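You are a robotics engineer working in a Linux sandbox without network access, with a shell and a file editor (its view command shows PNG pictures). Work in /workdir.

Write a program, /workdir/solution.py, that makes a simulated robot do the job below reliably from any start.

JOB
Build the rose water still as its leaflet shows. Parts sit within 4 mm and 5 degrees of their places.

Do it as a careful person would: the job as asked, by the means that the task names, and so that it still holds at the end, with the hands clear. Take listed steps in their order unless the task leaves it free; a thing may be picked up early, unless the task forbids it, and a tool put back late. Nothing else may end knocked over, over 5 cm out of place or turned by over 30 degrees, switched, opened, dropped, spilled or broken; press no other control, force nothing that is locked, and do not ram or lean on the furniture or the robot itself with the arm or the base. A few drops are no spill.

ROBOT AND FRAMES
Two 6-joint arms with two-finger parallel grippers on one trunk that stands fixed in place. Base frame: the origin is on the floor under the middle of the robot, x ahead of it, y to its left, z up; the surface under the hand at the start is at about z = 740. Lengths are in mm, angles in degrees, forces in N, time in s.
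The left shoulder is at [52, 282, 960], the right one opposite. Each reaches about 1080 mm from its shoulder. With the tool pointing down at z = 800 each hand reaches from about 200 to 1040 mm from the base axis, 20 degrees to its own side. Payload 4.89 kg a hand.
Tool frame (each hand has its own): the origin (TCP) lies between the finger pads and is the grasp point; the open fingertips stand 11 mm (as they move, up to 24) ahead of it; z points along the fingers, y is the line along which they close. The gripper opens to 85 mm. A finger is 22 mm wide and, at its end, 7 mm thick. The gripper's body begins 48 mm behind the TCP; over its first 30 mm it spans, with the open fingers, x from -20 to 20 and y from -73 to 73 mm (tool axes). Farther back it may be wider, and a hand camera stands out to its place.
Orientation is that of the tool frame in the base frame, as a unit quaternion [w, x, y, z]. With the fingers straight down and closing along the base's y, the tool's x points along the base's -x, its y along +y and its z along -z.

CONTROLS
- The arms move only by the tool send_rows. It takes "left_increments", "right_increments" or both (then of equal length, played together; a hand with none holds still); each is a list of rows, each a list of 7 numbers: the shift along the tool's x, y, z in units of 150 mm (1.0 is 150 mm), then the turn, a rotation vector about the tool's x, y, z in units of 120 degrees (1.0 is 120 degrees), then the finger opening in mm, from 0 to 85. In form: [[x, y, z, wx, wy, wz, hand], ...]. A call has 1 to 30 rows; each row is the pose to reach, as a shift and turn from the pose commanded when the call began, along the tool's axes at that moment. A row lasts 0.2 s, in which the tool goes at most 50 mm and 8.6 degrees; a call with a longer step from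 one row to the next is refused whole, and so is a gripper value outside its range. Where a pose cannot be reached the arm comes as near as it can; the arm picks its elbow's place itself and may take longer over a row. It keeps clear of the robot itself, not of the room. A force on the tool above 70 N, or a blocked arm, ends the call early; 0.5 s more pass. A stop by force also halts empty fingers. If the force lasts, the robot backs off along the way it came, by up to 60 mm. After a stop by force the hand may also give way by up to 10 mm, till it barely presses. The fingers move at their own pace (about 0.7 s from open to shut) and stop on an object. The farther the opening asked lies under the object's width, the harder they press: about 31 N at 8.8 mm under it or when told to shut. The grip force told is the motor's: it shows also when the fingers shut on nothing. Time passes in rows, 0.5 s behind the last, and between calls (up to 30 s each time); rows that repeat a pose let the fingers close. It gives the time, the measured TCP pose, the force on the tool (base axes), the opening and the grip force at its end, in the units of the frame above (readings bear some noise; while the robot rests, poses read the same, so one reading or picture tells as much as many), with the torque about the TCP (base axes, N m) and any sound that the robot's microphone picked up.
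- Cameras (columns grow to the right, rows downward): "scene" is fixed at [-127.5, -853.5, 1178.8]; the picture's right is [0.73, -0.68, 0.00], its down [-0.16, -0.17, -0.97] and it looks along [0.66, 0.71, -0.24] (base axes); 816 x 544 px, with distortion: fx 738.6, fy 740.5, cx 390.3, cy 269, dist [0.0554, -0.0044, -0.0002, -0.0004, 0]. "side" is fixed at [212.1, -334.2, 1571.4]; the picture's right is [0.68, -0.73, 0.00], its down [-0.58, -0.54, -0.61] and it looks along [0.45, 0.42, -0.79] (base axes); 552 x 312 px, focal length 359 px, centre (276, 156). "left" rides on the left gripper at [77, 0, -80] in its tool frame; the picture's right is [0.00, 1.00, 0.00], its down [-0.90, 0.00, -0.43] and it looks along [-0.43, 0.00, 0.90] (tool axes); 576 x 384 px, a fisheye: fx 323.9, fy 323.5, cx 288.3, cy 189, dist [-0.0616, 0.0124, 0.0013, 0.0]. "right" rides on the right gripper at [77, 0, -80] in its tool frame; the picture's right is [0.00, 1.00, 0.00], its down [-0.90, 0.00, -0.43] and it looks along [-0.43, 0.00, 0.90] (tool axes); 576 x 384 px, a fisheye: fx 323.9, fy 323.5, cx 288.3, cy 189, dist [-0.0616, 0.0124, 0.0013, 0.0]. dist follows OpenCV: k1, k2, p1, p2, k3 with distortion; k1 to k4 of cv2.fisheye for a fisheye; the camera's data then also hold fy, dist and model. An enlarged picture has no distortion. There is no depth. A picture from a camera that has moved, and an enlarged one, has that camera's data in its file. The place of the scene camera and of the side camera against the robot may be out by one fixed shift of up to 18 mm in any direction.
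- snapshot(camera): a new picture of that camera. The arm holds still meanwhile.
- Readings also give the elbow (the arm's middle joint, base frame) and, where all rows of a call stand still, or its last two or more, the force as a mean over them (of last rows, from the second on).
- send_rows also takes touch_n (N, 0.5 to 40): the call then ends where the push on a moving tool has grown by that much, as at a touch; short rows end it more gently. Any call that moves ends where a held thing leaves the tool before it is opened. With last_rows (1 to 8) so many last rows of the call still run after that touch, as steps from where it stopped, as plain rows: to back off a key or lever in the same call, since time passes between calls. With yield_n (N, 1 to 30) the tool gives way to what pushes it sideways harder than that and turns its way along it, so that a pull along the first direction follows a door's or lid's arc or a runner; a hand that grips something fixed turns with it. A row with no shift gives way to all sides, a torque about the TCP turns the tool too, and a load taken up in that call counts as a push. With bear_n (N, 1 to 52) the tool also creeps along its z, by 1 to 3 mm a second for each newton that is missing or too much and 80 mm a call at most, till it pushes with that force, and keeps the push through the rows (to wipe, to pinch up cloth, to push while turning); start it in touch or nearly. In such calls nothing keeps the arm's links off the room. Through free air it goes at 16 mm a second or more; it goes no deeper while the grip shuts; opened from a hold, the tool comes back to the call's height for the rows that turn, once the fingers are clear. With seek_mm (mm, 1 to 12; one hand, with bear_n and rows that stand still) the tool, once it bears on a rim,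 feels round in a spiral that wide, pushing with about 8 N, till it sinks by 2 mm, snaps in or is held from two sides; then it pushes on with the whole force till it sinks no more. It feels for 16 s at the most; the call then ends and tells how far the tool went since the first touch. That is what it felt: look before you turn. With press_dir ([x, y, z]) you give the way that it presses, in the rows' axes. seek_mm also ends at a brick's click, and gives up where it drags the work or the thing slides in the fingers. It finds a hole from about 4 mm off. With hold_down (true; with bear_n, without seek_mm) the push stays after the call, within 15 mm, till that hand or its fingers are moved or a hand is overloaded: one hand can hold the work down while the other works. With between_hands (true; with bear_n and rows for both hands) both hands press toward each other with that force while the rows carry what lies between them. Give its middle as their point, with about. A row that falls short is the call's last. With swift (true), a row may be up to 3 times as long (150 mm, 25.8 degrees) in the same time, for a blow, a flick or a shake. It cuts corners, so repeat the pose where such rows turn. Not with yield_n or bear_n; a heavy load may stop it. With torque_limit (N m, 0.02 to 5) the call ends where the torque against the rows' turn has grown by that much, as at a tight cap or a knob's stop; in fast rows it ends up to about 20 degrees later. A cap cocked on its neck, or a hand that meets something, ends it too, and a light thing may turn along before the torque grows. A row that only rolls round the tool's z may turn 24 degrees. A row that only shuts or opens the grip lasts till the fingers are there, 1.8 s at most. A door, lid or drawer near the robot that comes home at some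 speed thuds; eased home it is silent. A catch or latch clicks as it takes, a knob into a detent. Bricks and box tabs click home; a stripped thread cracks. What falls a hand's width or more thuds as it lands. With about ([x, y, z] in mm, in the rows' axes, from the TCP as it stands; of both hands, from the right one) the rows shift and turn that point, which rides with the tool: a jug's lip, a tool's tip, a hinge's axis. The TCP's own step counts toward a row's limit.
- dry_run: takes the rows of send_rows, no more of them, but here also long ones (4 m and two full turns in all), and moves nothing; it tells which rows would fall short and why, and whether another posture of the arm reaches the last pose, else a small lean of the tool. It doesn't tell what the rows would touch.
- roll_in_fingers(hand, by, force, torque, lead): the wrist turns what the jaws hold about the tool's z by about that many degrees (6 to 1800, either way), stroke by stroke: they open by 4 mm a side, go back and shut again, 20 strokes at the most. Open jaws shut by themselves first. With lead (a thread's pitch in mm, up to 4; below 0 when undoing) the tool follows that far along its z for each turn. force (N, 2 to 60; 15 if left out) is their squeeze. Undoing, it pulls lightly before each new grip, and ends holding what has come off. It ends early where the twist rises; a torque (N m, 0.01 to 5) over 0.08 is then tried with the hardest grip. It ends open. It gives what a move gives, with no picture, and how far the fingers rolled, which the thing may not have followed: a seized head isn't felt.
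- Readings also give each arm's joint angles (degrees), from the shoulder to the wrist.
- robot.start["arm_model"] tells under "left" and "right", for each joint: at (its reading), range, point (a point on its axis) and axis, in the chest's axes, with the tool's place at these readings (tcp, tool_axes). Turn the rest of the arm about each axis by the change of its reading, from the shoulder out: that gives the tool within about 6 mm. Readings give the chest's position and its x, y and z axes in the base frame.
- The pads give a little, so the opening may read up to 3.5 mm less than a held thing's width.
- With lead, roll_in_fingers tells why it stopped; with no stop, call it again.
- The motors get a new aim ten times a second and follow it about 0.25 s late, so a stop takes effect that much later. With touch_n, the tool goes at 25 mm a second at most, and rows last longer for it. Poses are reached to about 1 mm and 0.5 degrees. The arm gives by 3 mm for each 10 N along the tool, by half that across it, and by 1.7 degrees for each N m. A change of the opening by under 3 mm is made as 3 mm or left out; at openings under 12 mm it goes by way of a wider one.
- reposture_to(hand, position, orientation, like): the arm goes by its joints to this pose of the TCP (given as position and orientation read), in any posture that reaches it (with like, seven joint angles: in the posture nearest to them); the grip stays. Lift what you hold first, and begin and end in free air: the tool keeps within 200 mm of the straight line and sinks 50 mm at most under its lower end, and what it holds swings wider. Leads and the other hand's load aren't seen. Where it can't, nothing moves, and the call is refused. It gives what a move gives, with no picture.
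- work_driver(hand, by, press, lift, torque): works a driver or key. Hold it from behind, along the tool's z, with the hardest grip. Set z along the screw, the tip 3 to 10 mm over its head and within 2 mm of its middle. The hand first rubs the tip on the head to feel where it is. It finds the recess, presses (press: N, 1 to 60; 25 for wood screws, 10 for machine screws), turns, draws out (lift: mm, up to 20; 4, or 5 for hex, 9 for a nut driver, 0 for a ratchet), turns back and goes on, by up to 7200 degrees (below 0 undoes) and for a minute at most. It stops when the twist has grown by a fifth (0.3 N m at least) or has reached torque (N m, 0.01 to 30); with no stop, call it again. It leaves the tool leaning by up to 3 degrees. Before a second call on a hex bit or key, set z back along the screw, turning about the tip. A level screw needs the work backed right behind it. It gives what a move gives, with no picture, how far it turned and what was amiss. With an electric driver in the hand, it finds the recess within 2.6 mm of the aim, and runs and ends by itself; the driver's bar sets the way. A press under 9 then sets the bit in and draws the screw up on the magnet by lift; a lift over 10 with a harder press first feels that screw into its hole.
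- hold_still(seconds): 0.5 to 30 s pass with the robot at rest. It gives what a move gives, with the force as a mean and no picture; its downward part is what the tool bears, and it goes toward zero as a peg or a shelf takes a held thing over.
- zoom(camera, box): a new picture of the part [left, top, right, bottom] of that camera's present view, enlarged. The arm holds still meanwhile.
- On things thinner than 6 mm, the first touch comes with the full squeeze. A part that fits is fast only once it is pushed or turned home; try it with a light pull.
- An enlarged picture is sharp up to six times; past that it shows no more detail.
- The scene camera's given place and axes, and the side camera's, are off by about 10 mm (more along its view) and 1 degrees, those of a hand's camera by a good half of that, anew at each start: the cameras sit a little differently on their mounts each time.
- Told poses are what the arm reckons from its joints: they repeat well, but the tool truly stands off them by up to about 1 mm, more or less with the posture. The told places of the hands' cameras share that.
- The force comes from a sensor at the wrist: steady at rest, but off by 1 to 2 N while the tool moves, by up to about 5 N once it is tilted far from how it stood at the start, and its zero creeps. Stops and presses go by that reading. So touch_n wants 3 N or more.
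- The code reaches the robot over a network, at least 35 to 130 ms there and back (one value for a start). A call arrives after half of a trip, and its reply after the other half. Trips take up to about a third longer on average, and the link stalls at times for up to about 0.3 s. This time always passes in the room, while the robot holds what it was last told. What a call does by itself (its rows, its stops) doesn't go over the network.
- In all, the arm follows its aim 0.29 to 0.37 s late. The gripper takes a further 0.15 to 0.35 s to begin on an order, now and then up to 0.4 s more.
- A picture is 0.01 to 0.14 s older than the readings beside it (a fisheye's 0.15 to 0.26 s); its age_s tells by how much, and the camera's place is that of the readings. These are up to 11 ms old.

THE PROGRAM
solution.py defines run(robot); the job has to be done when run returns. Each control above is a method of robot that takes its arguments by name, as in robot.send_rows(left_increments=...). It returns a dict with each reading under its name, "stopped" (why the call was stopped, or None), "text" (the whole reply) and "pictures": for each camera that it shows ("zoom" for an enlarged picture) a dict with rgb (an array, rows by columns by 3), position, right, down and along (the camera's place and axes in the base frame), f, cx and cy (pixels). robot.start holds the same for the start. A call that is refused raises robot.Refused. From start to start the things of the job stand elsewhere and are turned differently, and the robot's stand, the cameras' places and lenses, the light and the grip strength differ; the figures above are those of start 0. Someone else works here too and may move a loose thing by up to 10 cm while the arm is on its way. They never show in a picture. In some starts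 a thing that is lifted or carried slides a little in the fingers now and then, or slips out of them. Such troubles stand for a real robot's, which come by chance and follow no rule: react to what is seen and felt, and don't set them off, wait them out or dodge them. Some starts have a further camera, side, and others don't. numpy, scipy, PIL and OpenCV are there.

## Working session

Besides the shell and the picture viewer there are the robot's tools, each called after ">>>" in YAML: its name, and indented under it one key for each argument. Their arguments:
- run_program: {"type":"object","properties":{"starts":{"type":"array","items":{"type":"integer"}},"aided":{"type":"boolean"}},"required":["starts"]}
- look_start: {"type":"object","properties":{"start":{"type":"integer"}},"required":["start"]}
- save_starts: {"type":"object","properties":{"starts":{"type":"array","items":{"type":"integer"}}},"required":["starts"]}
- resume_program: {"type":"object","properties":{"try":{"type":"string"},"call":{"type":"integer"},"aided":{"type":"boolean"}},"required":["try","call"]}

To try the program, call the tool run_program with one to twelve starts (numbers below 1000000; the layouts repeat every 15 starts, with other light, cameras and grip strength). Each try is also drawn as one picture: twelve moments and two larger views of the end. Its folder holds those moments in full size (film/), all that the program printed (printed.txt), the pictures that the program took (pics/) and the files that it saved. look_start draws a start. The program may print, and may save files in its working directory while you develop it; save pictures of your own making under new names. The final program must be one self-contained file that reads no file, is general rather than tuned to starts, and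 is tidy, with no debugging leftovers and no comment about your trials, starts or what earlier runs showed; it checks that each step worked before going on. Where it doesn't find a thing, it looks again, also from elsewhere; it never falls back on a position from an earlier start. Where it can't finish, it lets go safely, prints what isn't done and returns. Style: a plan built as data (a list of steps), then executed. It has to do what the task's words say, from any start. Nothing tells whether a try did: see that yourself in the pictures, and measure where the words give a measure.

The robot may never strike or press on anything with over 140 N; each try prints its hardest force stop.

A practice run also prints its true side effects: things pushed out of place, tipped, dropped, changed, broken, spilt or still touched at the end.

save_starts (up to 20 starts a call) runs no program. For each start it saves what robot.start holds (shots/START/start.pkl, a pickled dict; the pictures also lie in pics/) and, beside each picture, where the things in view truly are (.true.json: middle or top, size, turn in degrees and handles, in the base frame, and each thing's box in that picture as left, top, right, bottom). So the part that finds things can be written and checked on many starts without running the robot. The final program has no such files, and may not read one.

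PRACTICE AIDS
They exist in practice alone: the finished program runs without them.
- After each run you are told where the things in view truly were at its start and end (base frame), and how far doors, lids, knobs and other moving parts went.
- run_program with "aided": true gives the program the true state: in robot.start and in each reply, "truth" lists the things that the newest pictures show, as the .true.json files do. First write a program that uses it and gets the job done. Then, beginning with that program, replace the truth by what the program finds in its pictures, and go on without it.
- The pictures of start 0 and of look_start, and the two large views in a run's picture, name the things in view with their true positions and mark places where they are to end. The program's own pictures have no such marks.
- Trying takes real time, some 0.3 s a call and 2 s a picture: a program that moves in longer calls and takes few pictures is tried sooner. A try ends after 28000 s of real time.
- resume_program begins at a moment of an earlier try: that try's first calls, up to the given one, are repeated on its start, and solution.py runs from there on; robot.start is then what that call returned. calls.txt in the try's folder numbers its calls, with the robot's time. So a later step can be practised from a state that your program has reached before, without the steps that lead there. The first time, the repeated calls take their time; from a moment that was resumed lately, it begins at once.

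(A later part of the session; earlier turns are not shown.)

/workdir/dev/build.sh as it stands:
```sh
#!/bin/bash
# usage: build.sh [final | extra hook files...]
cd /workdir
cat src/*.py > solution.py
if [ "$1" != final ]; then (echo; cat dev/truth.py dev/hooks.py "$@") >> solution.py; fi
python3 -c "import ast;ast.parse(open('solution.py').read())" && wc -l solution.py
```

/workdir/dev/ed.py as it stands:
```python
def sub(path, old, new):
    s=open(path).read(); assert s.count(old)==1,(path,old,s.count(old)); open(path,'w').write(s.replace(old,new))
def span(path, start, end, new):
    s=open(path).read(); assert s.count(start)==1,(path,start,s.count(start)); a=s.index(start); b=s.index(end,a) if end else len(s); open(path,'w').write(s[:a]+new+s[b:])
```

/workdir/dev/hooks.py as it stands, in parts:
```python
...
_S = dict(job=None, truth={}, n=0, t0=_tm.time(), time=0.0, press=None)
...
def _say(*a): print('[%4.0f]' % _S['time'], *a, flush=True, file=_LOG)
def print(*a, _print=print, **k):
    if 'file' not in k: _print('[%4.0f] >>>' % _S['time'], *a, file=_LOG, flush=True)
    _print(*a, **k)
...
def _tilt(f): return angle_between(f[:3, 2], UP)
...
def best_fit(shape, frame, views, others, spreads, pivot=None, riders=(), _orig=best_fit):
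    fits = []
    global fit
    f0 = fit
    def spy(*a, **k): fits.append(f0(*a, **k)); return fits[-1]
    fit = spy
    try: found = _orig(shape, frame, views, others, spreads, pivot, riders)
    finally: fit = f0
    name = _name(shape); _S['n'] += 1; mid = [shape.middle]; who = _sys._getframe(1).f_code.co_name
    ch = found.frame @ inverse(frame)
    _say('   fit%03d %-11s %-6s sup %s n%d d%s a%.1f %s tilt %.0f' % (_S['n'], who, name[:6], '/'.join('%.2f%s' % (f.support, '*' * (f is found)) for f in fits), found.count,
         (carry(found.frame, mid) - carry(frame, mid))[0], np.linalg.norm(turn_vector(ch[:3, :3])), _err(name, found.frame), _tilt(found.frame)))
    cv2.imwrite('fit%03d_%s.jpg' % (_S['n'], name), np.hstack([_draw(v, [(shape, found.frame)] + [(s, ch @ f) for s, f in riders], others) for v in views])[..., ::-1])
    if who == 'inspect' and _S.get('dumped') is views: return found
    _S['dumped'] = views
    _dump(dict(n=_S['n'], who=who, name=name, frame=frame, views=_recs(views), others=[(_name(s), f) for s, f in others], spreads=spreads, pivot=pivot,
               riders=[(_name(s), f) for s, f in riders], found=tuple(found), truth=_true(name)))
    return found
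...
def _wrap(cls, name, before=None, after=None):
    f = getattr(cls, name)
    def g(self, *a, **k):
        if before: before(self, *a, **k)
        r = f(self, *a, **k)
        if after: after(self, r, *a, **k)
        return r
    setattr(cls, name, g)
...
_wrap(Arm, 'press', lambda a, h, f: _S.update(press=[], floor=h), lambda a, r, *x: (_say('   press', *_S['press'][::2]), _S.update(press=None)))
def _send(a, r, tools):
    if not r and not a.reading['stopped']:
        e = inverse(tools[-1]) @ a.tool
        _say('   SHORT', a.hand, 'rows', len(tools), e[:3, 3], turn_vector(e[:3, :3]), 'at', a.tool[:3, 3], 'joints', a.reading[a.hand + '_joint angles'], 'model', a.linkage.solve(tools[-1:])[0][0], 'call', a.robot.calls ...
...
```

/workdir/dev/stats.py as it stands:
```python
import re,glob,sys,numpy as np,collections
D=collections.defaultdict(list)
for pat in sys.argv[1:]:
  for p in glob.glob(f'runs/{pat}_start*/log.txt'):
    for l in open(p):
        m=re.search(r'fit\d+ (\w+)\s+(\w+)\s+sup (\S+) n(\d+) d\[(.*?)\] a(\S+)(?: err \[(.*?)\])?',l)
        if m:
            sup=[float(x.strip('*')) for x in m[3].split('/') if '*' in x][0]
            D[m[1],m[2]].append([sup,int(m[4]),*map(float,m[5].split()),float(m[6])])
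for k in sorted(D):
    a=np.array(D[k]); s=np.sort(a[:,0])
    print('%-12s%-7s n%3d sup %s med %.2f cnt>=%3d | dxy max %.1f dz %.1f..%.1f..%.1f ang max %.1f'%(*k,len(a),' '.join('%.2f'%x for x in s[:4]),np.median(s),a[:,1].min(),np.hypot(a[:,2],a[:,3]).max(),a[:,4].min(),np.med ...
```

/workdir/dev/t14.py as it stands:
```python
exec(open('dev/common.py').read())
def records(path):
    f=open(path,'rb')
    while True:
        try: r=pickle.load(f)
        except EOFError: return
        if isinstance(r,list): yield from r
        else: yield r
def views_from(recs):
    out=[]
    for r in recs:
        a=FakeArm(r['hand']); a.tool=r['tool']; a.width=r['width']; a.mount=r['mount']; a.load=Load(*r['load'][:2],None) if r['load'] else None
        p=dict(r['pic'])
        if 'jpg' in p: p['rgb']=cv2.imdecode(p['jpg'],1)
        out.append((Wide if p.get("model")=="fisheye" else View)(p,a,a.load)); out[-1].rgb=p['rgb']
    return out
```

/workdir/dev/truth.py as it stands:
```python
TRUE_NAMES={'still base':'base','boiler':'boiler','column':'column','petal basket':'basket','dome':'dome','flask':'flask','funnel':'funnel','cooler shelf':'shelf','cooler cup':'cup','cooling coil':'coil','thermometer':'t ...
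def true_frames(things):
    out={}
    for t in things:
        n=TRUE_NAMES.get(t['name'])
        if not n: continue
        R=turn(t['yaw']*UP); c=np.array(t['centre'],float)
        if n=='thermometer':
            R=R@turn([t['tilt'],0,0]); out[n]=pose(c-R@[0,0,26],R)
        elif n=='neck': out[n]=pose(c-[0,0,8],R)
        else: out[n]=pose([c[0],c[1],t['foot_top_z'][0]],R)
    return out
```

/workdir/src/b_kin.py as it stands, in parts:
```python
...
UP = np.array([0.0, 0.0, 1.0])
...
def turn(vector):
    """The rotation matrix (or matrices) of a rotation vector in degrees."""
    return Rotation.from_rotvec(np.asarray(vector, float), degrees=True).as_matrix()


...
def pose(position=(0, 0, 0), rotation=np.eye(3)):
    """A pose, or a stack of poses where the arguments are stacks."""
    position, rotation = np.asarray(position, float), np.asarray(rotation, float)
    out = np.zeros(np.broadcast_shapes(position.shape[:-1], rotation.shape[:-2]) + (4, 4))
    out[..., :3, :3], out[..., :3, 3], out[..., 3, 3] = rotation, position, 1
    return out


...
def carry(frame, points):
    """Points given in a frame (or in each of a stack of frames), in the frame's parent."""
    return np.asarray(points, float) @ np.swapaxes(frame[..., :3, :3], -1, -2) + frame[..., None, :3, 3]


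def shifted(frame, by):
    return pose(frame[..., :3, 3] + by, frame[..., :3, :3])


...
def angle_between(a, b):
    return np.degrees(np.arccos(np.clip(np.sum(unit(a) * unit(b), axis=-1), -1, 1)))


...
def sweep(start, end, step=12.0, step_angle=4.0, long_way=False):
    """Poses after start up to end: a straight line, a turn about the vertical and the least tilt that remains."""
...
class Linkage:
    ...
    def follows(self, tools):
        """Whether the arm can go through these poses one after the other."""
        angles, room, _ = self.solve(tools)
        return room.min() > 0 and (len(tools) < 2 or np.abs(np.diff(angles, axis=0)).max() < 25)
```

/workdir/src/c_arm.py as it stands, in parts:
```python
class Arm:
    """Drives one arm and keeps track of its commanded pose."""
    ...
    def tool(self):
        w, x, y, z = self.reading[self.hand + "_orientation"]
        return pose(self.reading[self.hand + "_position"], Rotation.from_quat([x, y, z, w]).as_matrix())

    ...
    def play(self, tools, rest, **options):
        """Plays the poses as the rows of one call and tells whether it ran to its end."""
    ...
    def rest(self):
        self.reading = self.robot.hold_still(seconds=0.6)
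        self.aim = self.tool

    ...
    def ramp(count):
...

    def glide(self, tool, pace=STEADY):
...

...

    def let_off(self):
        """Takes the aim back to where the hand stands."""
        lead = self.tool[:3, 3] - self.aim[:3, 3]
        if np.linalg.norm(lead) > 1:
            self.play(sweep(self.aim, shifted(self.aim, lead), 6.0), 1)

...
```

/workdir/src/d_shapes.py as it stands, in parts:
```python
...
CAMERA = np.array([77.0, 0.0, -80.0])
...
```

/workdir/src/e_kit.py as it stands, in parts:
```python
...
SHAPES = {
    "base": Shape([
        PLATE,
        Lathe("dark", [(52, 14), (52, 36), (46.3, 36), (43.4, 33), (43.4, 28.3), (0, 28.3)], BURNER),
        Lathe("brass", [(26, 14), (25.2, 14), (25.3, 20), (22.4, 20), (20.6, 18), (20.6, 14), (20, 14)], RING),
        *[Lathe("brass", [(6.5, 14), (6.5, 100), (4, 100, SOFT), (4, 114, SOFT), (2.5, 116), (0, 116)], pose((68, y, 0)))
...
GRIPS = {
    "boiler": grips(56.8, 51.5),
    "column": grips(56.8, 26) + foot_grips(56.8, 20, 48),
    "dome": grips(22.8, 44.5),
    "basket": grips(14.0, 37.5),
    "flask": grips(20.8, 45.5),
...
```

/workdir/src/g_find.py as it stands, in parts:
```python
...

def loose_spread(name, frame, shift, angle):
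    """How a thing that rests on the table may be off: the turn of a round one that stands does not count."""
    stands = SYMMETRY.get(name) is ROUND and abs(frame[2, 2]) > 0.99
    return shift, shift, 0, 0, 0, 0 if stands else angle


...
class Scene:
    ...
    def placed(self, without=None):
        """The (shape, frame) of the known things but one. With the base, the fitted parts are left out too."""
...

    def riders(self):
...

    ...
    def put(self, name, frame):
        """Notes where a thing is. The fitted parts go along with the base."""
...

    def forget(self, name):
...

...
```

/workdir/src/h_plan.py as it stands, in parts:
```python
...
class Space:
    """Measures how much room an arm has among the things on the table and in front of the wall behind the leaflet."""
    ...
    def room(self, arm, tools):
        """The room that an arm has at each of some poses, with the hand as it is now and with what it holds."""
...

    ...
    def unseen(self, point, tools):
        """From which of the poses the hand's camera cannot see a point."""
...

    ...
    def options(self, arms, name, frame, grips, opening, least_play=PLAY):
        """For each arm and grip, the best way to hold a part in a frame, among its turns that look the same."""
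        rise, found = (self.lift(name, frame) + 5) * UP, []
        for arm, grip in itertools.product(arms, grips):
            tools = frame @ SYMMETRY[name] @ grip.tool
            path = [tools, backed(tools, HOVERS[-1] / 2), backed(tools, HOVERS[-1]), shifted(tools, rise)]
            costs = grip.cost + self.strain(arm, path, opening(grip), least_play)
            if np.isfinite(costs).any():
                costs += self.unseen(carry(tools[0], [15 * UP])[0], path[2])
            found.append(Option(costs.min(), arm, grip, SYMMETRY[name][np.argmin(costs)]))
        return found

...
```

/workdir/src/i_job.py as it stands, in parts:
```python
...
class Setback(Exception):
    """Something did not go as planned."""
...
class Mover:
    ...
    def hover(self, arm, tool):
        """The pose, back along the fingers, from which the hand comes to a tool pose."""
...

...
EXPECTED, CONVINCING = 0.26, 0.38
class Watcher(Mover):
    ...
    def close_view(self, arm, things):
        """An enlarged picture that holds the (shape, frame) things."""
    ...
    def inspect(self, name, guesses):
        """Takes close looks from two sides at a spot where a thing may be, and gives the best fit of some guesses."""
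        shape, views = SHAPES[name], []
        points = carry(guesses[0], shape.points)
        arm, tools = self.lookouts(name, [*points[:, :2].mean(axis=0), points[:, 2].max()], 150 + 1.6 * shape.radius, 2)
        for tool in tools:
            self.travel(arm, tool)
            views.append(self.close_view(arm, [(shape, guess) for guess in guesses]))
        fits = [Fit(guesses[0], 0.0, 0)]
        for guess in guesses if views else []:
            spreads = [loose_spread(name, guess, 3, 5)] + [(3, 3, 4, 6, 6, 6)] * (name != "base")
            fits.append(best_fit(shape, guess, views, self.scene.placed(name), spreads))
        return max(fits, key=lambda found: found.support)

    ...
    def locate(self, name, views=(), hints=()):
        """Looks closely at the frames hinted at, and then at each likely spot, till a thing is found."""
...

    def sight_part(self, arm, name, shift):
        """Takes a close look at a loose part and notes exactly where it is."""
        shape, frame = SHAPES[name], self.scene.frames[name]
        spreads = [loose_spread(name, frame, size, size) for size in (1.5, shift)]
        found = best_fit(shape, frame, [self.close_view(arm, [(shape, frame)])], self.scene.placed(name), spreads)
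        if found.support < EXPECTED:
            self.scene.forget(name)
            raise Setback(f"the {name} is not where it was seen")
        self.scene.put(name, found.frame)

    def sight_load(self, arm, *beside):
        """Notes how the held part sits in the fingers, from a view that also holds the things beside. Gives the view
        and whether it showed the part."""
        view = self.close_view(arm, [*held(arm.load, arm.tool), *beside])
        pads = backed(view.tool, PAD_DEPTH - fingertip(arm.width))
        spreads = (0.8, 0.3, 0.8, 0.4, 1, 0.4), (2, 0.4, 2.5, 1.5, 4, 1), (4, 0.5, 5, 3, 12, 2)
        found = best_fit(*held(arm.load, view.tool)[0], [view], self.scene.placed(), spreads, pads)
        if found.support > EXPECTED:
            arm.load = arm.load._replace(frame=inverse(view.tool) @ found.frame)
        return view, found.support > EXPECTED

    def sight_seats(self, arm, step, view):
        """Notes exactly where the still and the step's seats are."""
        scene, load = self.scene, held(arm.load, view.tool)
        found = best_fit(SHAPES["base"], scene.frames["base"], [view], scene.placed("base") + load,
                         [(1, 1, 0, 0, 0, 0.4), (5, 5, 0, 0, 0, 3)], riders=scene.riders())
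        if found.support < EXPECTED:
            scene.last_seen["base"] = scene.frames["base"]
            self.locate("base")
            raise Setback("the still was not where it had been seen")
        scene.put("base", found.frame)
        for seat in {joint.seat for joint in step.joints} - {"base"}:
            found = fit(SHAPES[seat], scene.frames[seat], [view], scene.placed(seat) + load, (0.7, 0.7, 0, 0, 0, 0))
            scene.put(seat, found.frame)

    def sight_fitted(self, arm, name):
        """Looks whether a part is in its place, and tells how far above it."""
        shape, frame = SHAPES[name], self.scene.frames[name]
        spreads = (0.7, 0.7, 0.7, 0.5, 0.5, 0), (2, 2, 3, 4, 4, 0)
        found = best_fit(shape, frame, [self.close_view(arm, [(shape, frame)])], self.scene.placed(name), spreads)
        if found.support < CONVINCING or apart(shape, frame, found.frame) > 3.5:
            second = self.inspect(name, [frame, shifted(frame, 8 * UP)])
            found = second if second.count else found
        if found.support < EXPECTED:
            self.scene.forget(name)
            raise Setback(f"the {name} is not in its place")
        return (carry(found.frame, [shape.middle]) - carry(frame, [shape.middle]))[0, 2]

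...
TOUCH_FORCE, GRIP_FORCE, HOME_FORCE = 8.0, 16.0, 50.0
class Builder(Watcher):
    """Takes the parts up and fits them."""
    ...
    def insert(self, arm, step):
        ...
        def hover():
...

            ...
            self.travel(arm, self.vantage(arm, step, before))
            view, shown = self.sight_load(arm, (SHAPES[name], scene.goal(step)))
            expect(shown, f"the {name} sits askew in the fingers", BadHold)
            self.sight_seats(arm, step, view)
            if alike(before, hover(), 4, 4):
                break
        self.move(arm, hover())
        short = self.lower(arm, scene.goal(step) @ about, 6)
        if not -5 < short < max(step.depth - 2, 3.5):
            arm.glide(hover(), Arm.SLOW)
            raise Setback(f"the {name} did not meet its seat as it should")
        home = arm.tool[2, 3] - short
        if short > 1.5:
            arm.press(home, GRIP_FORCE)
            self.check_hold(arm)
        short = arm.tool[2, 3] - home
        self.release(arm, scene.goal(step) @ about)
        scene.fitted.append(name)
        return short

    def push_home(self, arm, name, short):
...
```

```bash
cd /workdir && cat > dev/t22.py <<'E'
exec(open('dev/t14.py').read())
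rows=[]
for p in sorted(glob.glob('runs/015_start*/log.pkl'))[int(sys.argv[1])::2]:
    for r in records(p):
        if r['who']!='sight_part': continue
        v=views_from(r['views']); others=[(SHAPES[n],f) for n,f in r['others']]; name=r['name']
        out=[]
        for z in (0,1):
            f=best_fit(SHAPES[name],r['frame'],v,others,[(*s[:2],z,*s[3:]) for s in r['spreads']])
            e=carry(f.frame,[SHAPES[name].middle])[0]-r['truth']['centre']
            out+=[f.support,*e[:2],(f.frame-r['frame'])[2,3]]
        if out[0]<0.4: print(p[9:16],r['n'],name[:6],np.array(out))
        if out[0]>0.2: rows.append(out)
g=np.array(rows)
for i in range(2): print('sup',g[:,4*i].mean().round(2),g[:,4*i].min().round(2),'rms',np.sqrt((g[:,1+4*i:3+4*i]**2).sum(1).mean()).round(2),'max',np.hypot(*g[:,1+4*i:3+4*i].T).max().round(1),'dz',np.percentile(g[:,3+4*i],[0,50,100]))
E
(python3 dev/t22.py 0 > /tmp/a.txt &  python3 dev/t22.py 1 > /tmp/b.txt; wait); cat /tmp/a.txt /tmp/b.txt; python3 dev/stats.py 015 | grep -v inspect
```

```text
start22 17 funnel [  0.04  -7.   -52.93   0.     0.04  -7.03 -53.16   0.27]
start22 47 cup [ 0.37  2.56  0.83  0.    0.77  0.93 -0.02  0.86]
sup 0.64 0.37 rms 0.96 max 2.7 dz [-0.  0.  0.]
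sup 0.71 0.58 rms 0.73 max 1.6 dz [-0.52  0.55  1.48]
sup 0.63 0.42 rms 0.67 max 1.7 dz [-0.  0.  0.]
sup 0.71 0.55 rms 0.64 max 1.2 dz [-0.48  0.66  1.4 ]
sight_fittedbasket  n  7 sup 0.75 0.80 0.82 0.83 med 0.83 cnt>=107 | dxy max 0.8 dz 0.5..0.7..1.4 ang max 0.1
sight_fittedboiler  n  8 sup 0.79 0.82 0.83 0.83 med 0.84 cnt>=278 | dxy max 0.7 dz 1.0..1.1..1.6 ang max 0.2
sight_fittedcoil    n  7 sup 0.79 0.81 0.82 0.82 med 0.82 cnt>=100 | dxy max 1.9 dz 1.6..2.0..2.3 ang max 0.7
sight_fittedcolumn  n  7 sup 0.62 0.63 0.64 0.67 med 0.67 cnt>=211 | dxy max 1.5 dz 0.7..1.3..2.0 ang max 1.5
sight_fittedcup     n  7 sup 0.80 0.81 0.82 0.83 med 0.83 cnt>=162 | dxy max 1.0 dz 0.4..0.6..0.8 ang max 0.2
sight_fitteddome    n  7 sup 0.64 0.70 0.70 0.71 med 0.71 cnt>=151 | dxy max 0.8 dz -0.0..0.4..1.3 ang max 0.2
sight_fittedflask   n  8 sup 0.61 0.62 0.63 0.64 med 0.64 cnt>=249 | dxy max 0.9 dz -0.2..0.6..2.1 ang max 1.1
sight_fittedfunnel  n  7 sup 0.71 0.74 0.75 0.76 med 0.76 cnt>=116 | dxy max 0.7 dz 0.4..0.5..0.6 ang max 0.1
sight_fittedneck    n  7 sup 0.51 0.54 0.56 0.58 med 0.58 cnt>=140 | dxy max 1.0 dz 0.0..0.3..2.8 ang max 2.2
sight_fittedshelf   n  7 sup 0.62 0.65 0.68 0.68 med 0.68 cnt>=138 | dxy max 0.4 dz -0.3..-0.1..0.1 ang max 0.1
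sight_fittedthermo  n  7 sup 0.68 0.71 0.71 0.75 med 0.75 cnt>=107 | dxy max 0.6 dz -0.2..0.4..1.0 ang max 0.1
sight_load  basket  n  7 sup 0.68 0.69 0.71 0.71 med 0.71 cnt>=128 | dxy max 1.1 dz 0.1..0.3..1.5 ang max 0.2
sight_load  boiler  n  8 sup 0.72 0.72 0.73 0.75 med 0.75 cnt>=263 | dxy max 1.0 dz -0.1..0.5..1.0 ang max 0.3
sight_load  coil    n  7 sup 0.72 0.74 0.78 0.78 med 0.78 cnt>= 87 | dxy max 0.8 dz 0.2..0.6..1.8 ang max 1.0
sight_load  column  n 19 sup 0.55 0.58 0.59 0.61 med 0.73 cnt>=128 | dxy max 1.7 dz -12.9..0.2..0.9 ang max 2.3
sight_load  cup     n  7 sup 0.70 0.78 0.81 0.81 med 0.81 cnt>=109 | dxy max 1.9 dz 0.1..0.5..1.1 ang max 0.5
sight_load  dome    n  7 sup 0.63 0.68 0.69 0.73 med 0.73 cnt>=117 | dxy max 1.3 dz 0.1..0.4..1.1 ang max 0.4
sight_load  flask   n  8 sup 0.59 0.60 0.61 0.61 med 0.61 cnt>=202 | dxy max 0.8 dz 0.1..0.6..1.0 ang max 0.9
sight_load  funnel  n  7 sup 0.66 0.66 0.68 0.69 med 0.69 cnt>=105 | dxy max 1.0 dz -0.3..0.3..0.6 ang max 0.4
sight_load  neck    n  7 sup 0.59 0.60 0.63 0.64 med 0.64 cnt>=133 | dxy max 1.1 dz 0.4..1.0..1.5 ang max 1.0
sight_load  shelf   n  7 sup 0.67 0.68 0.69 0.71 med 0.71 cnt>=139 | dxy max 0.5 dz -0.5..-0.1..0.5 ang max 0.3
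sight_load  thermo  n  7 sup 0.57 0.58 0.58 0.60 med 0.60 cnt>=133 | dxy max 1.8 dz -0.2..0.4..0.7 ang max 0.6
sight_part  basket  n 14 sup 0.60 0.63 0.63 0.63 med 0.71 cnt>=146 | dxy max 0.9 dz 0.0..0.0..0.0 ang max 0.0
sight_part  boiler  n 17 sup 0.46 0.49 0.49 0.49 med 0.56 cnt>=281 | dxy max 0.7 dz 0.0..0.0..0.0 ang max 0.0
sight_part  coil    n 14 sup 0.62 0.68 0.68 0.70 med 0.70 cnt>=104 | dxy max 0.5 dz 0.0..0.0..0.0 ang max 0.0
sight_part  column  n 18 sup 0.42 0.43 0.44 0.46 med 0.54 cnt>=130 | dxy max 1.2 dz 0.0..0.0..0.0 ang max 0.1
sight_part  cup     n 14 sup 0.37 0.45 0.60 0.61 med 0.67 cnt>=113 | dxy max 1.0 dz 0.0..0.0..0.0 ang max 0.0
sight_part  dome    n 14 sup 0.44 0.48 0.55 0.58 med 0.65 cnt>=142 | dxy max 1.7 dz 0.0..0.0..0.0 ang max 0.0
sight_part  flask   n 16 sup 0.53 0.53 0.55 0.55 med 0.58 cnt>=268 | dxy max 1.6 dz 0.0..0.0..0.0 ang max 0.0
sight_part  funnel  n 16 sup 0.04 0.60 0.67 0.69 med 0.71 cnt>=115 | dxy max 8.2 dz 0.0..0.0..0.0 ang max 0.0
sight_part  neck    n 14 sup 0.49 0.50 0.53 0.55 med 0.60 cnt>=181 | dxy max 1.3 dz 0.0..0.0..0.0 ang max 0.3
sight_part  shelf   n 14 sup 0.68 0.69 0.70 0.71 med 0.73 cnt>=148 | dxy max 0.9 dz -0.0..0.0..-0.0 ang max 0.1
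sight_part  thermo  n 14 sup 0.57 0.58 0.58 0.58 med 0.60 cnt>=136 | dxy max 0.6 dz 0.0..0.0..0.0 ang max 1.1
sight_seats base    n 90 sup 0.14 0.26 0.29 0.30 med 0.53 cnt>=132 | dxy max 6.9 dz 0.0..0.0..0.0 ang max 1.4
```

```bash
cd /workdir && grep -B3 -A3 -E "sight_load +column.*-12\.9" runs/015_*/log.txt | cut -c1-190
python3 - <<'E'
exec(open('dev/ed.py').read())
span('src/i_job.py','    def sight_part(','    def sight_load(','''    def sight(self, name, view, spreads, load=(), riders=()):
        """Notes exactly where a thing stands, if the view shows it. Its height is known better than a view tells."""
        frame, others = self.scene.frames[name], [*self.scene.placed(name), *load]
        found = best_fit(SHAPES[name], frame, [view], others, spreads, riders=riders)
        if found.support > EXPECTED:
            self.scene.put(name, shifted(found.frame, (frame - found.frame)[2, 3] * UP))
        return found.support > EXPECTED

    def sight_part(self, arm, name, shift):
        """Takes a close look at a loose part."""
        frame = self.scene.frames[name]
        spreads = [loose_spread(name, frame, size, size, 1) for size in (1.5, shift)]
        if not self.sight(name, self.close_view(arm, [(SHAPES[name], frame)]), spreads):
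            self.scene.forget(name)
            raise Setback(f"the {name} is not where it was seen")

''')
span('src/i_job.py','        found = best_fit(SHAPES["base"], scene.frames["base"]','    def sight_fitted','''        if not self.sight("base", view, [(1, 1, 1, 0, 0, 0.4), (5, 5, 1, 0, 0, 3)], load, scene.riders()):
            scene.last_seen["base"] = scene.frames["base"]
            self.locate("base")
            raise Setback("the still was not where it had been seen")
        for seat in {joint.seat for joint in step.joints} - {"base"}:
            self.sight(seat, view, [(0.7, 0.7, 1, 0, 0, 0)], load)

''')
sub('src/i_job.py','[loose_spread(name, guess, 3, 5)]','[loose_spread(name, guess, 3, 5, 1)]')
sub('src/g_find.py','def loose_spread(name, frame, shift, angle):','def loose_spread(name, frame, shift, angle, rise=0):')
sub('src/g_find.py','return shift, shift, 0, 0, 0, 0 if stands else angle','return shift, shift, rise, 0, 0, 0 if stands else angle')
sub('src/h_plan.py','''                costs += self.unseen(carry(tools[0], [15 * UP])[0], path[2])
''','''                costs += self.unseen(carry(tools[0], [15 * UP])[0], path[2])
                costs += 2 * ramp(angle_between(tools[0, :3, :3] @ CAMERA, UP), 65, 110)
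''')
sub('src/c_arm.py','''    def let_off(self):''','''    def seek(self, force, reach):
        """Feels round for a hole while it pushes straight down."""
        self.play(self.aim[None], 2, bear_n=force, seek_mm=reach, press_dir=(-self.aim[2, :3]).tolist())
        self.rest()

    def let_off(self):''')
sub('src/i_job.py','''        if not -5 < short < max(step.depth - 2, 3.5):
            arm.glide(hover(), Arm.SLOW)
            raise Setback(f"the {name} did not meet its seat as it should")
        home = arm.tool[2, 3] - short
        if short > 1.5:
''','''        home = arm.tool[2, 3] - short
        if abs(short - step.depth) < 2.5:
            arm.seek(TOUCH_FORCE, 4)
            short = arm.tool[2, 3] - home
        if not -5 < short < step.depth - 2.5:
            arm.glide(hover(), Arm.SLOW)
            raise Setback(f"the {name} did not meet its seat as it should")
        if short > 1.5:
''')
sub('dev/hooks.py',"who = _sys._getframe(1).f_code.co_name","who = _sys._getframe(1).f_code.co_name\n    if who == 'sight': who = _sys._getframe(2).f_code.co_name")
sub('dev/hooks.py',"def _send(a, r, tools):","_wrap(Arm, 'seek', lambda a, *x: _S.update(before=a.tool), lambda a, r, *x: _say('   SEEK', (a.tool - _S['before'])[:3, 3], a.force, _S['played'][:260].replace('\\n', ' ')))\ndef _send(a, r, tools):")
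E
cat > dev/h_miss.py <<'E'
_MISSED = set()
def _lower(self, arm, frame, slack, _orig=Builder.lower):
    name = arm.load.name
    if slack == 6 and name not in _MISSED:
        _MISSED.add(name); a = np.random.random() * 2 * np.pi; off = 3.6 * np.array([np.cos(a), np.sin(a), 0])
        _say('   FORCED MISS', off); frame = shifted(frame, off)
    return _orig(self, arm, frame, slack)
Builder.lower = _lower
E
dev/build.sh dev/h_miss.py
```

```text
runs/015_start19/log.txt-[ 280]    fit020 sight_part  column sup 0.53*/0.53 n227 d[0.4 0.2 0. ] a0.0 err [ 0.7 -0.1 -0.4] tilt 0
runs/015_start19/log.txt-[ 290]    fit021 sight_part  column sup 0.47*/0.47 n216 d[ 0.4 -0.1  0. ] a0.0 err [ 1.1 -0.2 -0.4] tilt 0
runs/015_start19/log.txt-[ 294]    held width 56.8 force [ 0.1  0.2 -1.5]
runs/015_start19/log.txt:[ 306]    fit022 sight_load  column sup 0.15/0.23/0.55* n211 d[ -1.3  -0.1 -12.9] a0.1 err [-0.4 -0.8  0.3] tilt 0
runs/015_start19/log.txt-[ 306]    fit023 sight_seats base   sup 0.51*/0.51 n384 d[ 0.1 -0.8  0. ] a0.1 err [-0.3 -0.8  0.6] tilt 0
runs/015_start19/log.txt-[ 310]    fit024 sight_load  column sup 0.58*/0.58/0.57 n210 d[0.1 0.2 0.3] a0.0 err [ 0.1 -0.1  0.8] tilt 0
runs/015_start19/log.txt-[ 310]    fit025 sight_seats base   sup 0.53*/0.53 n520 d[0.1 0.2 0. ] a0.0 err [-0.2 -0.5  0.6] tilt 0
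1958 solution.py
```

```bash
cd /workdir && cat > dev/h_drop.py <<'E'
_START = int(_os.getcwd().split('start')[-1].split('_')[0])
_RNG = np.random.default_rng(_START + int(_os.getcwd().split('/')[-1][:3]) * 1000)
_MISSED = set() if _START in MISS_STARTS else set(GRIPS)
_TO_DROP = set() if _START in MISS_STARTS else {n for n in GRIPS if _RNG.random() < DROP_SHARE.get(n, DROP_SHARE[None])}
def _lower(self, arm, frame, slack, _orig=Builder.lower):
    name = arm.load.name
    if slack == 6 and name not in _MISSED:
        _MISSED.add(name); a = _RNG.random() * 2 * np.pi; off = 3.6 * np.array([np.cos(a), np.sin(a), 0])
        _say('   FORCED MISS', off); frame = shifted(frame, off)
    return _orig(self, arm, frame, slack)
Builder.lower = _lower
def _follow(arm, tools, pace, _orig=Arm.follow):
    if arm.load and pace == Arm.STEADY and arm.load.name in _TO_DROP and len(tools) > 6:
        _TO_DROP.discard(arm.load.name); k = max(int(len(tools) * _RNG.uniform(*DROP_SPAN)), 1)
        _orig(arm, tools[:k], pace)
        if _RNG.random() < DROP_TILT:
            for _ in range(20):
                goal = arm.aim @ pose(rotation=turn([_RNG.normal() * 25, _RNG.normal() * 25, 0]))
                way = sweep(arm.aim, goal)
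                if arm.linkage.follows(way) and Space(_S['scene']).room(arm, way).min() > 8:
                    _orig(arm, way, pace); break
        f = arm.tool @ arm.load.frame
        _say('FORCED DROP', arm.load.name, f[:3, 3], 'tilt %.0f' % _tilt(f))
        arm.opening = min(arm.width + 5, 85); arm.play(np.array([arm.aim, shifted(arm.aim, _RNG.normal(size=3) * [6, 6, 0])]), 4)
        return False
    return _orig(arm, tools, pace)
Arm.follow = _follow
_wrap(Builder, 'build', lambda j, p: _S.update(scene=j.scene))
E
cat > dev/h_cfg.py <<'E'
MISS_STARTS = [0, 1, 2]
DROP_SHARE = {None: 0.45}
DROP_SPAN = 0.05, 0.6
DROP_TILT = 0.5
E
python3 - <<'E'
exec(open('dev/ed.py').read())
sub('src/i_job.py','''        spreads = (0.8, 0.3, 0.8, 0.4, 1, 0.4), (2, 0.4, 2.5, 1.5, 4, 1), (4, 0.5, 5, 3, 12, 2)
''','''        spreads = (0.8, 0.3, 0.8, 0.4, 1, 0.4), (2, 0.4, 2.5, 1.5, 4, 1), (4, 0.5, 5, 3, 12, 2), (7, 0.5, 9, 0.5, 3, 0.5)
''')
E
dev/build.sh dev/h_cfg.py dev/h_drop.py
```

```text
1982 solution.py
```

>>> run_program:
  starts: [0,1,2,3,4,5,6,7]
  aided: true

```text
start 0: the program ran to its end; ended at 1069 s after 514 calls; force stops 0; side effects: none; picture: runs/016_start0/film.png
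truly, at the start (base frame, mm): still base middle [747.0, 101.0, 798.0], turned -78.0 degrees; boiler middle [559.0, 336.0, 772.0], turned -79.0 degrees; column middle [688.0, 404.0, 764.0], turned -94.0 degrees; petal basket middle [564.0, 151.0, 765.0], turned 56.0 degrees; dome middle [677.0, 301.0, 769.0], turned -76.0 degrees; flask middle [903.0, 134.0, 767.0], turned -128.0 degrees; funnel middle [629.0, -248.0, 755.0], turned 135.0 degrees; cooler shelf middle [629.0, -132.0, 756.0], turned -107.0 degrees; cooler cup middle [542.0, -21.0, 768.0], turned -58.0 degrees; cooling coil middle [889.0, -134.0, 804.0], turned -94.0 degrees; thermometer middle [822.0, -114.0, 750.0], turned -5.0 degrees; swan neck middle [862.0, 370.0, 798.0], turned -105.0 degrees; shelf rest middle [629.0, -132.0, 746.0], turned -107.0 degrees; neck block middle [858.0, 356.0, 765.0], turned -105.0 degrees; coil block middle [887.0, -162.0, 761.0], turned -94.0 degrees; tray middle [620.0, -685.0, 754.0], turned -90.0 degrees
truly, at the end (base frame, mm): still base middle [747.0, 101.0, 798.0], turned -78.0 degrees; boiler middle [733.0, 162.0, 800.0], turned -96.0 degrees; column middle [734.0, 162.0, 849.0], turned -127.0 degrees; petal basket middle [735.0, 162.0, 861.0], turned 55.0 degrees; dome middle [734.0, 163.0, 894.0], turned -88.0 degrees; flask middle [761.0, 34.0, 781.0], turned -124.0 degrees; funnel middle [760.0, 34.0, 812.0], turned 164.0 degrees; cooler shelf middle [761.0, 34.0, 844.0], turned -78.0 degrees; cooler cup middle [761.0, 35.0, 869.0], turned -45.0 degrees; cooling coil middle [761.0, 36.0, 873.0], turned -79.0 degrees; thermometer middle [735.0, 163.0, 950.0], turned 140.0 degrees; swan neck middle [748.0, 99.0, 931.0], turned -78.0 degrees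; tray middle [620.0, -685.0, 754.0], turned -90.0 degrees; end cap middle [640.0, 715.0, 747.0], turned -90.0 degrees; bush middle [640.0, 770.0, 744.0], turned -90.0 degrees; drive gear middle [715.0, 645.0, 774.0], turned -90.0 degrees
Setback: the funnel is not where it was seen.
Setback: the neck does not go home.
The still is built.

start 1: the program ran to its end; ended at 885 s after 398 calls; force stops 0; side effects: none; picture: runs/016_start1/film.png
truly, at the start (base frame, mm): still base middle [619.0, -12.0, 798.0], turned -88.0 degrees; boiler middle [524.0, 226.0, 772.0], turned 16.0 degrees; column middle [388.0, 299.0, 764.0], turned -59.0 degrees; petal basket middle [909.0, 219.0, 765.0], turned 144.0 degrees; dome middle [691.0, 401.0, 769.0], turned 66.0 degrees; flask middle [418.0, 29.0, 767.0], turned -21.0 degrees; funnel middle [493.0, -87.0, 755.0], turned -71.0 degrees; cooler shelf middle [679.0, -386.0, 756.0], turned -121.0 degrees; cooler cup middle [415.0, -151.0, 768.0], turned -44.0 degrees; cooling coil middle [708.0, -227.0, 804.0], turned -57.0 degrees; thermometer middle [549.0, -377.0, 750.0], turned -167.0 degrees; swan neck middle [687.0, 259.0, 798.0], turned -87.0 degrees; coil block middle [723.0, -251.0, 761.0], turned -57.0 degrees; shelf rest middle [679.0, -386.0, 746.0], turned -121.0 degrees; neck block middle [687.0, 244.0, 765.0], turned -87.0 degrees; still leaflet middle [903.0, -111.0, 873.0], turned -94.0 degrees
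truly, at the end (base frame, mm): still base middle [619.0, -12.0, 798.0], turned -88.0 degrees; boiler middle [617.0, 51.0, 800.0], turned 4.0 degrees; column middle [617.0, 51.0, 849.0], turned -70.0 degrees; petal basket middle [616.0, 51.0, 861.0], turned 132.0 degrees; dome middle [617.0, 51.0, 894.0], turned 35.0 degrees; flask middle [620.0, -80.0, 781.0], turned -49.0 degrees; funnel middle [621.0, -80.0, 812.0], turned -86.0 degrees; cooler shelf middle [621.0, -79.0, 844.0], turned -88.0 degrees; cooler cup middle [622.0, -79.0, 869.0], turned -43.0 degrees; cooling coil middle [622.0, -79.0, 873.0], turned -41.0 degrees; thermometer middle [616.0, 50.0, 950.0], turned 135.0 degrees; swan neck middle [619.0, -14.0, 931.0], turned -88.0 degrees; end cap middle [490.0, 615.0, 747.0], turned -90.0 degrees; small gear middle [565.0, 625.0, 749.0], turned -90.0 degrees; small gear middle [565.0, 700.0, 749.0], turned -90.0 degrees; drive gear middle [565.0, 545.0, 774.0], turned -90.0 degrees
Setback: the flask is not where it was seen.
Setback: the dome did not meet its seat as it should.
The still is built.

start 2: the program ran to its end; ended at 816 s after 366 calls; force stops 1, the hardest at 70 N; side effects: none; picture: runs/016_start2/film.png
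truly, at the start (base frame, mm): still base middle [616.0, -99.0, 798.0], turned 138.0 degrees; boiler middle [693.0, 176.0, 772.0], turned 42.0 degrees; column middle [736.0, 407.0, 764.0], turned -85.0 degrees; petal basket middle [635.0, 304.0, 765.0], turned 63.0 degrees; dome middle [732.0, 311.0, 769.0], turned -177.0 degrees; flask middle [525.0, 94.0, 767.0], turned 46.0 degrees; funnel middle [779.0, -308.0, 755.0], turned 13.0 degrees; cooler shelf middle [662.0, -319.0, 756.0], turned -64.0 degrees; cooler cup middle [908.0, -260.0, 768.0], turned 10.0 degrees; cooling coil middle [799.0, -120.0, 804.0], turned -65.0 degrees; thermometer middle [791.0, -369.0, 750.0], turned -5.0 degrees; swan neck middle [883.0, 285.0, 798.0], turned -100.0 degrees; shelf rest middle [662.0, -319.0, 746.0], turned -64.0 degrees; coil block middle [811.0, -145.0, 761.0], turned -65.0 degrees; tray middle [620.0, -735.0, 754.0], turned -90.0 degrees
truly, at the end (base frame, mm): still base middle [616.0, -99.0, 798.0], turned 138.0 degrees; boiler middle [662.0, -140.0, 800.0], turned 27.0 degrees; column middle [661.0, -141.0, 849.0], turned -125.0 degrees; petal basket middle [660.0, -141.0, 861.0], turned 29.0 degrees; dome middle [662.0, -140.0, 894.0], turned 152.0 degrees; flask middle [565.0, -52.0, 781.0], turned 84.0 degrees; funnel middle [565.0, -53.0, 812.0], turned 43.0 degrees; cooler shelf middle [566.0, -53.0, 844.0], turned -42.0 degrees; cooler cup middle [566.0, -53.0, 869.0], turned 40.0 degrees; cooling coil middle [567.0, -53.0, 873.0], turned -48.0 degrees; thermometer middle [662.0, -139.0, 950.0], turned 84.0 degrees; swan neck middle [614.0, -96.0, 931.0], turned 138.0 degrees; end cap middle [640.0, 665.0, 747.0], turned -90.0 degrees; tray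 middle [620.0, -735.0, 754.0], turned -90.0 degrees; bush middle [640.0, 720.0, 744.0], turned -90.0 degrees; drive gear middle [715.0, 595.0, 774.0], turned -90.0 degrees
The still is built.

start 3: the program ran to its end; ended at 787 s after 362 calls; force stops 0; side effects: none; picture: runs/016_start3/film.png
truly, at the start (base frame, mm): still base middle [875.0, 139.0, 798.0], turned -88.0 degrees; boiler middle [725.0, 301.0, 772.0], turned -96.0 degrees; column middle [842.0, 363.0, 764.0], turned 9.0 degrees; petal basket middle [883.0, 537.0, 765.0], turned -63.0 degrees; dome middle [793.0, 466.0, 769.0], turned -101.0 degrees; flask middle [657.0, -30.0, 767.0], turned -126.0 degrees; funnel middle [706.0, 78.0, 755.0], turned 7.0 degrees; cooler shelf middle [805.0, -199.0, 756.0], turned -101.0 degrees; cooler cup middle [613.0, 58.0, 768.0], turned -84.0 degrees; cooling coil middle [916.0, -78.0, 804.0], turned -88.0 degrees; thermometer middle [711.0, 161.0, 750.0], turned -130.0 degrees; swan neck middle [991.0, 449.0, 798.0], turned -90.0 degrees; shelf rest middle [805.0, -199.0, 746.0], turned -101.0 degrees; drive gear middle [815.0, 695.0, 774.0], turned -90.0 degrees; coil block middle [917.0, -106.0, 761.0], turned -88.0 degrees; end cap middle [740.0, 765.0, 747.0], turned -90.0 degrees
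truly, at the end (base frame, mm): 
Setback: the flask slipped out of the fingers.
Setback: the funnel slipped out of the fingers.
Setback: the funnel cannot be reached.
Setback: the funnel cannot be reached.
Setback: the funnel cannot be reached.
Setback: the funnel cannot be reached.
Setback: the funnel cannot be reached.
Setback: the funnel cannot be reached.
Setback: the funnel cannot be reached.
Setback: the funnel cannot be reached.
Cannot go on: the funnel could not be fitted.
Not fitted: funnel, basket, dome, shelf, cup, coil, neck, thermometer.

start 4: the program ran to its end; ended at 3227 s after 1586 calls; force stops 0; side effects: none; picture: runs/016_start4/film.png
truly, at the start (base frame, mm): still base middle [763.0, 44.0, 798.0], turned 175.0 degrees; boiler middle [694.0, 271.0, 772.0], turned 69.0 degrees; column middle [635.0, 402.0, 764.0], turned -84.0 degrees; petal basket middle [915.0, 191.0, 765.0], turned -92.0 degrees; dome middle [816.0, 429.0, 769.0], turned -15.0 degrees; flask middle [544.0, -181.0, 767.0], turned 153.0 degrees; funnel middle [770.0, -198.0, 755.0], turned 157.0 degrees; cooler shelf middle [772.0, -301.0, 756.0], turned -57.0 degrees; cooler cup middle [776.0, -102.0, 768.0], turned -142.0 degrees; cooling coil middle [869.0, -115.0, 804.0], turned -83.0 degrees; thermometer middle [917.0, -240.0, 750.0], turned -15.0 degrees; swan neck middle [931.0, 355.0, 798.0], turned -85.0 degrees; neck block middle [933.0, 340.0, 765.0], turned -85.0 degrees; drive gear middle [765.0, 595.0, 774.0], turned -90.0 degrees; crank handle middle [840.0, 635.0, 755.0], turned -90.0 degrees; end cap middle [690.0, 665.0, 747.0], turned -90.0 degrees
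truly, at the end (base frame, mm): still base middle [763.0, 44.0, 798.0], turned 175.0 degrees; boiler middle [824.0, 37.0, 800.0], turned -132.0 degrees; column middle [825.0, 37.0, 849.0], turned -114.0 degrees; petal basket middle [826.0, 37.0, 861.0], turned -107.0 degrees; dome middle [825.0, 37.0, 894.0], turned 175.0 degrees; flask middle [696.0, 50.0, 781.0], turned -162.0 degrees; funnel middle [696.0, 50.0, 812.0], turned -155.0 degrees; cooler shelf middle [696.0, 50.0, 844.0], turned -5.0 degrees; cooler cup middle [696.0, 50.0, 869.0], turned -127.0 degrees; cooling coil middle [696.0, 50.0, 873.0], turned -67.0 degrees; thermometer middle [1099.0, -195.0, 756.0], turned 2.0 degrees; swan neck middle [761.0, 43.0, 931.0], turned 174.0 degrees; tray middle [670.0, -735.0, 754.0], turned -90.0 degrees; end cap middle [690.0, 665.0, 747.0], turned -90.0 degrees; bush middle [690.0, 720.0, 744.0], turned -90.0 degrees
Setback: the boiler slipped out of the fingers.
Setback: the funnel sits askew in the fingers.
Setback: the dome slipped out of the fingers.
Setback: the thermometer slipped out of the fingers.
Setback: the thermometer is nowhere to be seen.
Setback: the thermometer is nowhere to be seen.
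Setback: the thermometer is nowhere to be seen.
Setback: the thermometer is nowhere to be seen.
Setback: the thermometer is nowhere to be seen.
Setback: the thermometer is nowhere to be seen.
Setback: the thermometer cannot be reached.
Setback: the thermometer cannot be reached.
Cannot go on: the thermometer could not be fitted.
Not fitted: thermometer.

start 5: the program ran to its end; ended at 728 s after 341 calls; force stops 0; side effects: none; picture: runs/016_start5/film.png
truly, at the start (base frame, mm): still base middle [836.0, 6.0, 798.0], turned -84.0 degrees; boiler middle [655.0, 176.0, 772.0], turned -138.0 degrees; column middle [566.0, 375.0, 764.0], turned 104.0 degrees; petal basket middle [611.0, 47.0, 765.0], turned 78.0 degrees; dome middle [1030.0, 251.0, 769.0], turned 51.0 degrees; flask middle [673.0, -160.0, 767.0], turned -142.0 degrees; funnel middle [616.0, -47.0, 755.0], turned 144.0 degrees; cooler shelf middle [853.0, -373.0, 756.0], turned -117.0 degrees; cooler cup middle [645.0, -437.0, 768.0], turned 101.0 degrees; cooling coil middle [895.0, -178.0, 804.0], turned -97.0 degrees; thermometer middle [743.0, -325.0, 750.0], turned -63.0 degrees; swan neck middle [846.0, 305.0, 798.0], turned -95.0 degrees; neck block middle [845.0, 290.0, 765.0], turned -95.0 degrees; drive gear middle [765.0, 545.0, 774.0], turned -90.0 degrees; shelf rest middle [853.0, -373.0, 746.0], turned -117.0 degrees; coil block middle [892.0, -206.0, 761.0], turned -97.0 degrees
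truly, at the end (base frame, mm): still base middle [836.0, 6.0, 798.0], turned -84.0 degrees; boiler middle [829.0, 67.0, 800.0], turned -138.0 degrees; column middle [829.0, 67.0, 849.0], turned 86.0 degrees; petal basket middle [829.0, 68.0, 861.0], turned 85.0 degrees; dome middle [929.0, 186.0, 764.0], turned -176.0 degrees; flask middle [844.0, -62.0, 781.0], turned 129.0 degrees; funnel middle [844.0, -62.0, 812.0], turned 144.0 degrees; cooler shelf middle [853.0, -373.0, 756.0], turned -117.0 degrees; cooler cup middle [645.0, -437.0, 768.0], turned 101.0 degrees; cooling coil middle [895.0, -178.0, 804.0], turned -97.0 degrees; thermometer middle [743.0, -325.0, 750.0], turned -63.0 degrees; swan neck middle [846.0, 305.0, 798.0], turned -95.0 degrees; neck block middle [845.0, 290.0, 765.0], turned -95.0 degrees; still leaflet middle [1071.0, -53.0, 873.0], turned -82.0 degrees; beater middle [915.0, 617.0, 786.0], turned -90.0 degrees; crank handle middle [840.0, 585.0, 755.0], turned -90.0 degrees
Setback: the flask is not where it was seen.
Setback: the flask slipped out of the fingers.
Setback: the column slipped out of the fingers.
Setback: the basket slipped out of the fingers.
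Setback: the dome slipped out of the fingers.
Setback: no free way for the left hand.
Setback: no free way for the left hand.
Setback: no free way for the left hand.
Setback: no free way for the left hand.
Setback: no free way for the left hand.
Setback: no free way for the left hand.
Setback: no free way for the left hand.
Setback: no free way for the left hand.
Cannot go on: the dome could not be fitted.
While withdrawing: no free way for the left hand.
Not fitted: dome, shelf, cup, coil, neck, thermometer.

start 6: the program ran to its end; ended at 385 s after 178 calls; force stops 0; side effects: none; picture: runs/016_start6/film.png
truly, at the start (base frame, mm): still base middle [586.0, -172.0, 798.0], turned 175.0 degrees; boiler middle [518.0, 259.0, 772.0], turned 3.0 degrees; column middle [833.0, 117.0, 764.0], turned 11.0 degrees; petal basket middle [675.0, 293.0, 765.0], turned -82.0 degrees; dome middle [680.0, -9.0, 769.0], turned 125.0 degrees; flask middle [523.0, -292.0, 767.0], turned 165.0 degrees; funnel middle [895.0, -91.0, 755.0], turned -170.0 degrees; cooler shelf middle [687.0, -377.0, 756.0], turned -92.0 degrees; cooler cup middle [794.0, -4.0, 768.0], turned 63.0 degrees; cooling coil middle [782.0, -156.0, 804.0], turned -100.0 degrees; thermometer middle [894.0, -203.0, 750.0], turned 3.0 degrees; swan neck middle [859.0, 299.0, 798.0], turned -102.0 degrees; shelf rest middle [687.0, -377.0, 746.0], turned -92.0 degrees; coil block middle [777.0, -184.0, 761.0], turned -100.0 degrees; neck block middle [856.0, 285.0, 765.0], turned -102.0 degrees
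truly, at the end (base frame, mm): still base middle [586.0, -172.0, 798.0], turned 175.0 degrees; boiler middle [535.0, 241.0, 773.0], turned 4.0 degrees; column middle [833.0, 117.0, 764.0], turned 11.0 degrees; petal basket middle [675.0, 293.0, 765.0], turned -82.0 degrees; dome middle [680.0, -9.0, 769.0], turned 125.0 degrees; flask middle [523.0, -292.0, 767.0], turned 165.0 degrees; funnel middle [895.0, -91.0, 755.0], turned -170.0 degrees; cooler shelf middle [687.0, -377.0, 756.0], turned -92.0 degrees; cooler cup middle [794.0, -4.0, 768.0], turned 63.0 degrees; cooling coil middle [782.0, -156.0, 804.0], turned -100.0 degrees; thermometer middle [894.0, -203.0, 750.0], turned 3.0 degrees; swan neck middle [859.0, 299.0, 798.0], turned -102.0 degrees; end cap middle [640.0, 615.0, 747.0], turned -90.0 degrees; bush middle [640.0, 670.0, 744.0], turned -90.0 degrees; tray middle [620.0, -785.0, 754.0], turned -90.0 degrees; small gear middle [715.0, 625.0, 749.0], turned -90.0 degrees
Setback: the boiler slipped out of the fingers.
Setback: the left hand was stopped on its way.
Setback: the left hand was stopped on its way.
Setback: the left hand was stopped on its way.
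Setback: the left hand was stopped on its way.
Setback: the left hand was stopped on its way.
Setback: the left hand was stopped on its way.
Setback: the left hand was stopped on its way.
Setback: the left hand was stopped on its way.
Cannot go on: the boiler could not be fitted.
Not fitted: boiler, flask, column, funnel, basket, dome, shelf, cup, coil, neck, thermometer.

start 7: the program ran to its end; ended at 569 s after 282 calls; force stops 0; side effects: none; picture: runs/016_start7/film.png
truly, at the start (base frame, mm): still base middle [906.0, 135.0, 798.0], turned 85.0 degrees; boiler middle [732.0, 341.0, 772.0], turned -133.0 degrees; column middle [642.0, 458.0, 764.0], turned 97.0 degrees; petal basket middle [770.0, 190.0, 765.0], turned 48.0 degrees; dome middle [1107.0, 430.0, 769.0], turned 81.0 degrees; flask middle [702.0, 51.0, 767.0], turned -49.0 degrees; funnel middle [675.0, 158.0, 755.0], turned -146.0 degrees; cooler shelf middle [774.0, -104.0, 756.0], turned -73.0 degrees; cooler cup middle [1064.0, -162.0, 768.0], turned 141.0 degrees; cooling coil middle [892.0, -59.0, 804.0], turned -65.0 degrees; thermometer middle [620.0, 56.0, 750.0], turned -45.0 degrees; swan neck middle [928.0, 462.0, 798.0], turned -57.0 degrees; shelf rest middle [774.0, -104.0, 746.0], turned -73.0 degrees; neck block middle [936.0, 449.0, 765.0], turned -57.0 degrees
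truly, at the end (base frame, mm): still base middle [906.0, 135.0, 798.0], turned 85.0 degrees; boiler middle [901.0, 73.0, 800.0], turned -153.0 degrees; column middle [901.0, 72.0, 849.0], turned 67.0 degrees; petal basket middle [901.0, 72.0, 861.0], turned 47.0 degrees; dome middle [1099.0, 374.0, 764.0], turned -25.0 degrees; flask middle [913.0, 202.0, 781.0], turned -34.0 degrees; funnel middle [913.0, 202.0, 812.0], turned -131.0 degrees; cooler shelf middle [774.0, -104.0, 756.0], turned -73.0 degrees; cooler cup middle [1064.0, -162.0, 768.0], turned 141.0 degrees; cooling coil middle [892.0, -59.0, 804.0], turned -65.0 degrees; thermometer middle [620.0, 56.0, 750.0], turned -45.0 degrees; swan neck middle [928.0, 462.0, 798.0], turned -57.0 degrees; tray middle [720.0, -635.0, 754.0], turned -90.0 degrees
Setback: the boiler slipped out of the fingers.
Setback: the dome slipped out of the fingers.
Setback: the dome cannot be reached.
Setback: the dome cannot be reached.
Setback: the dome cannot be reached.
Setback: the dome cannot be reached.
Setback: the dome cannot be reached.
Setback: the dome cannot be reached.
Setback: the dome cannot be reached.
Setback: the dome cannot be reached.
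Cannot go on: the dome could not be fitted.
Not fitted: dome, shelf, cup, coil, neck, thermometer.
```

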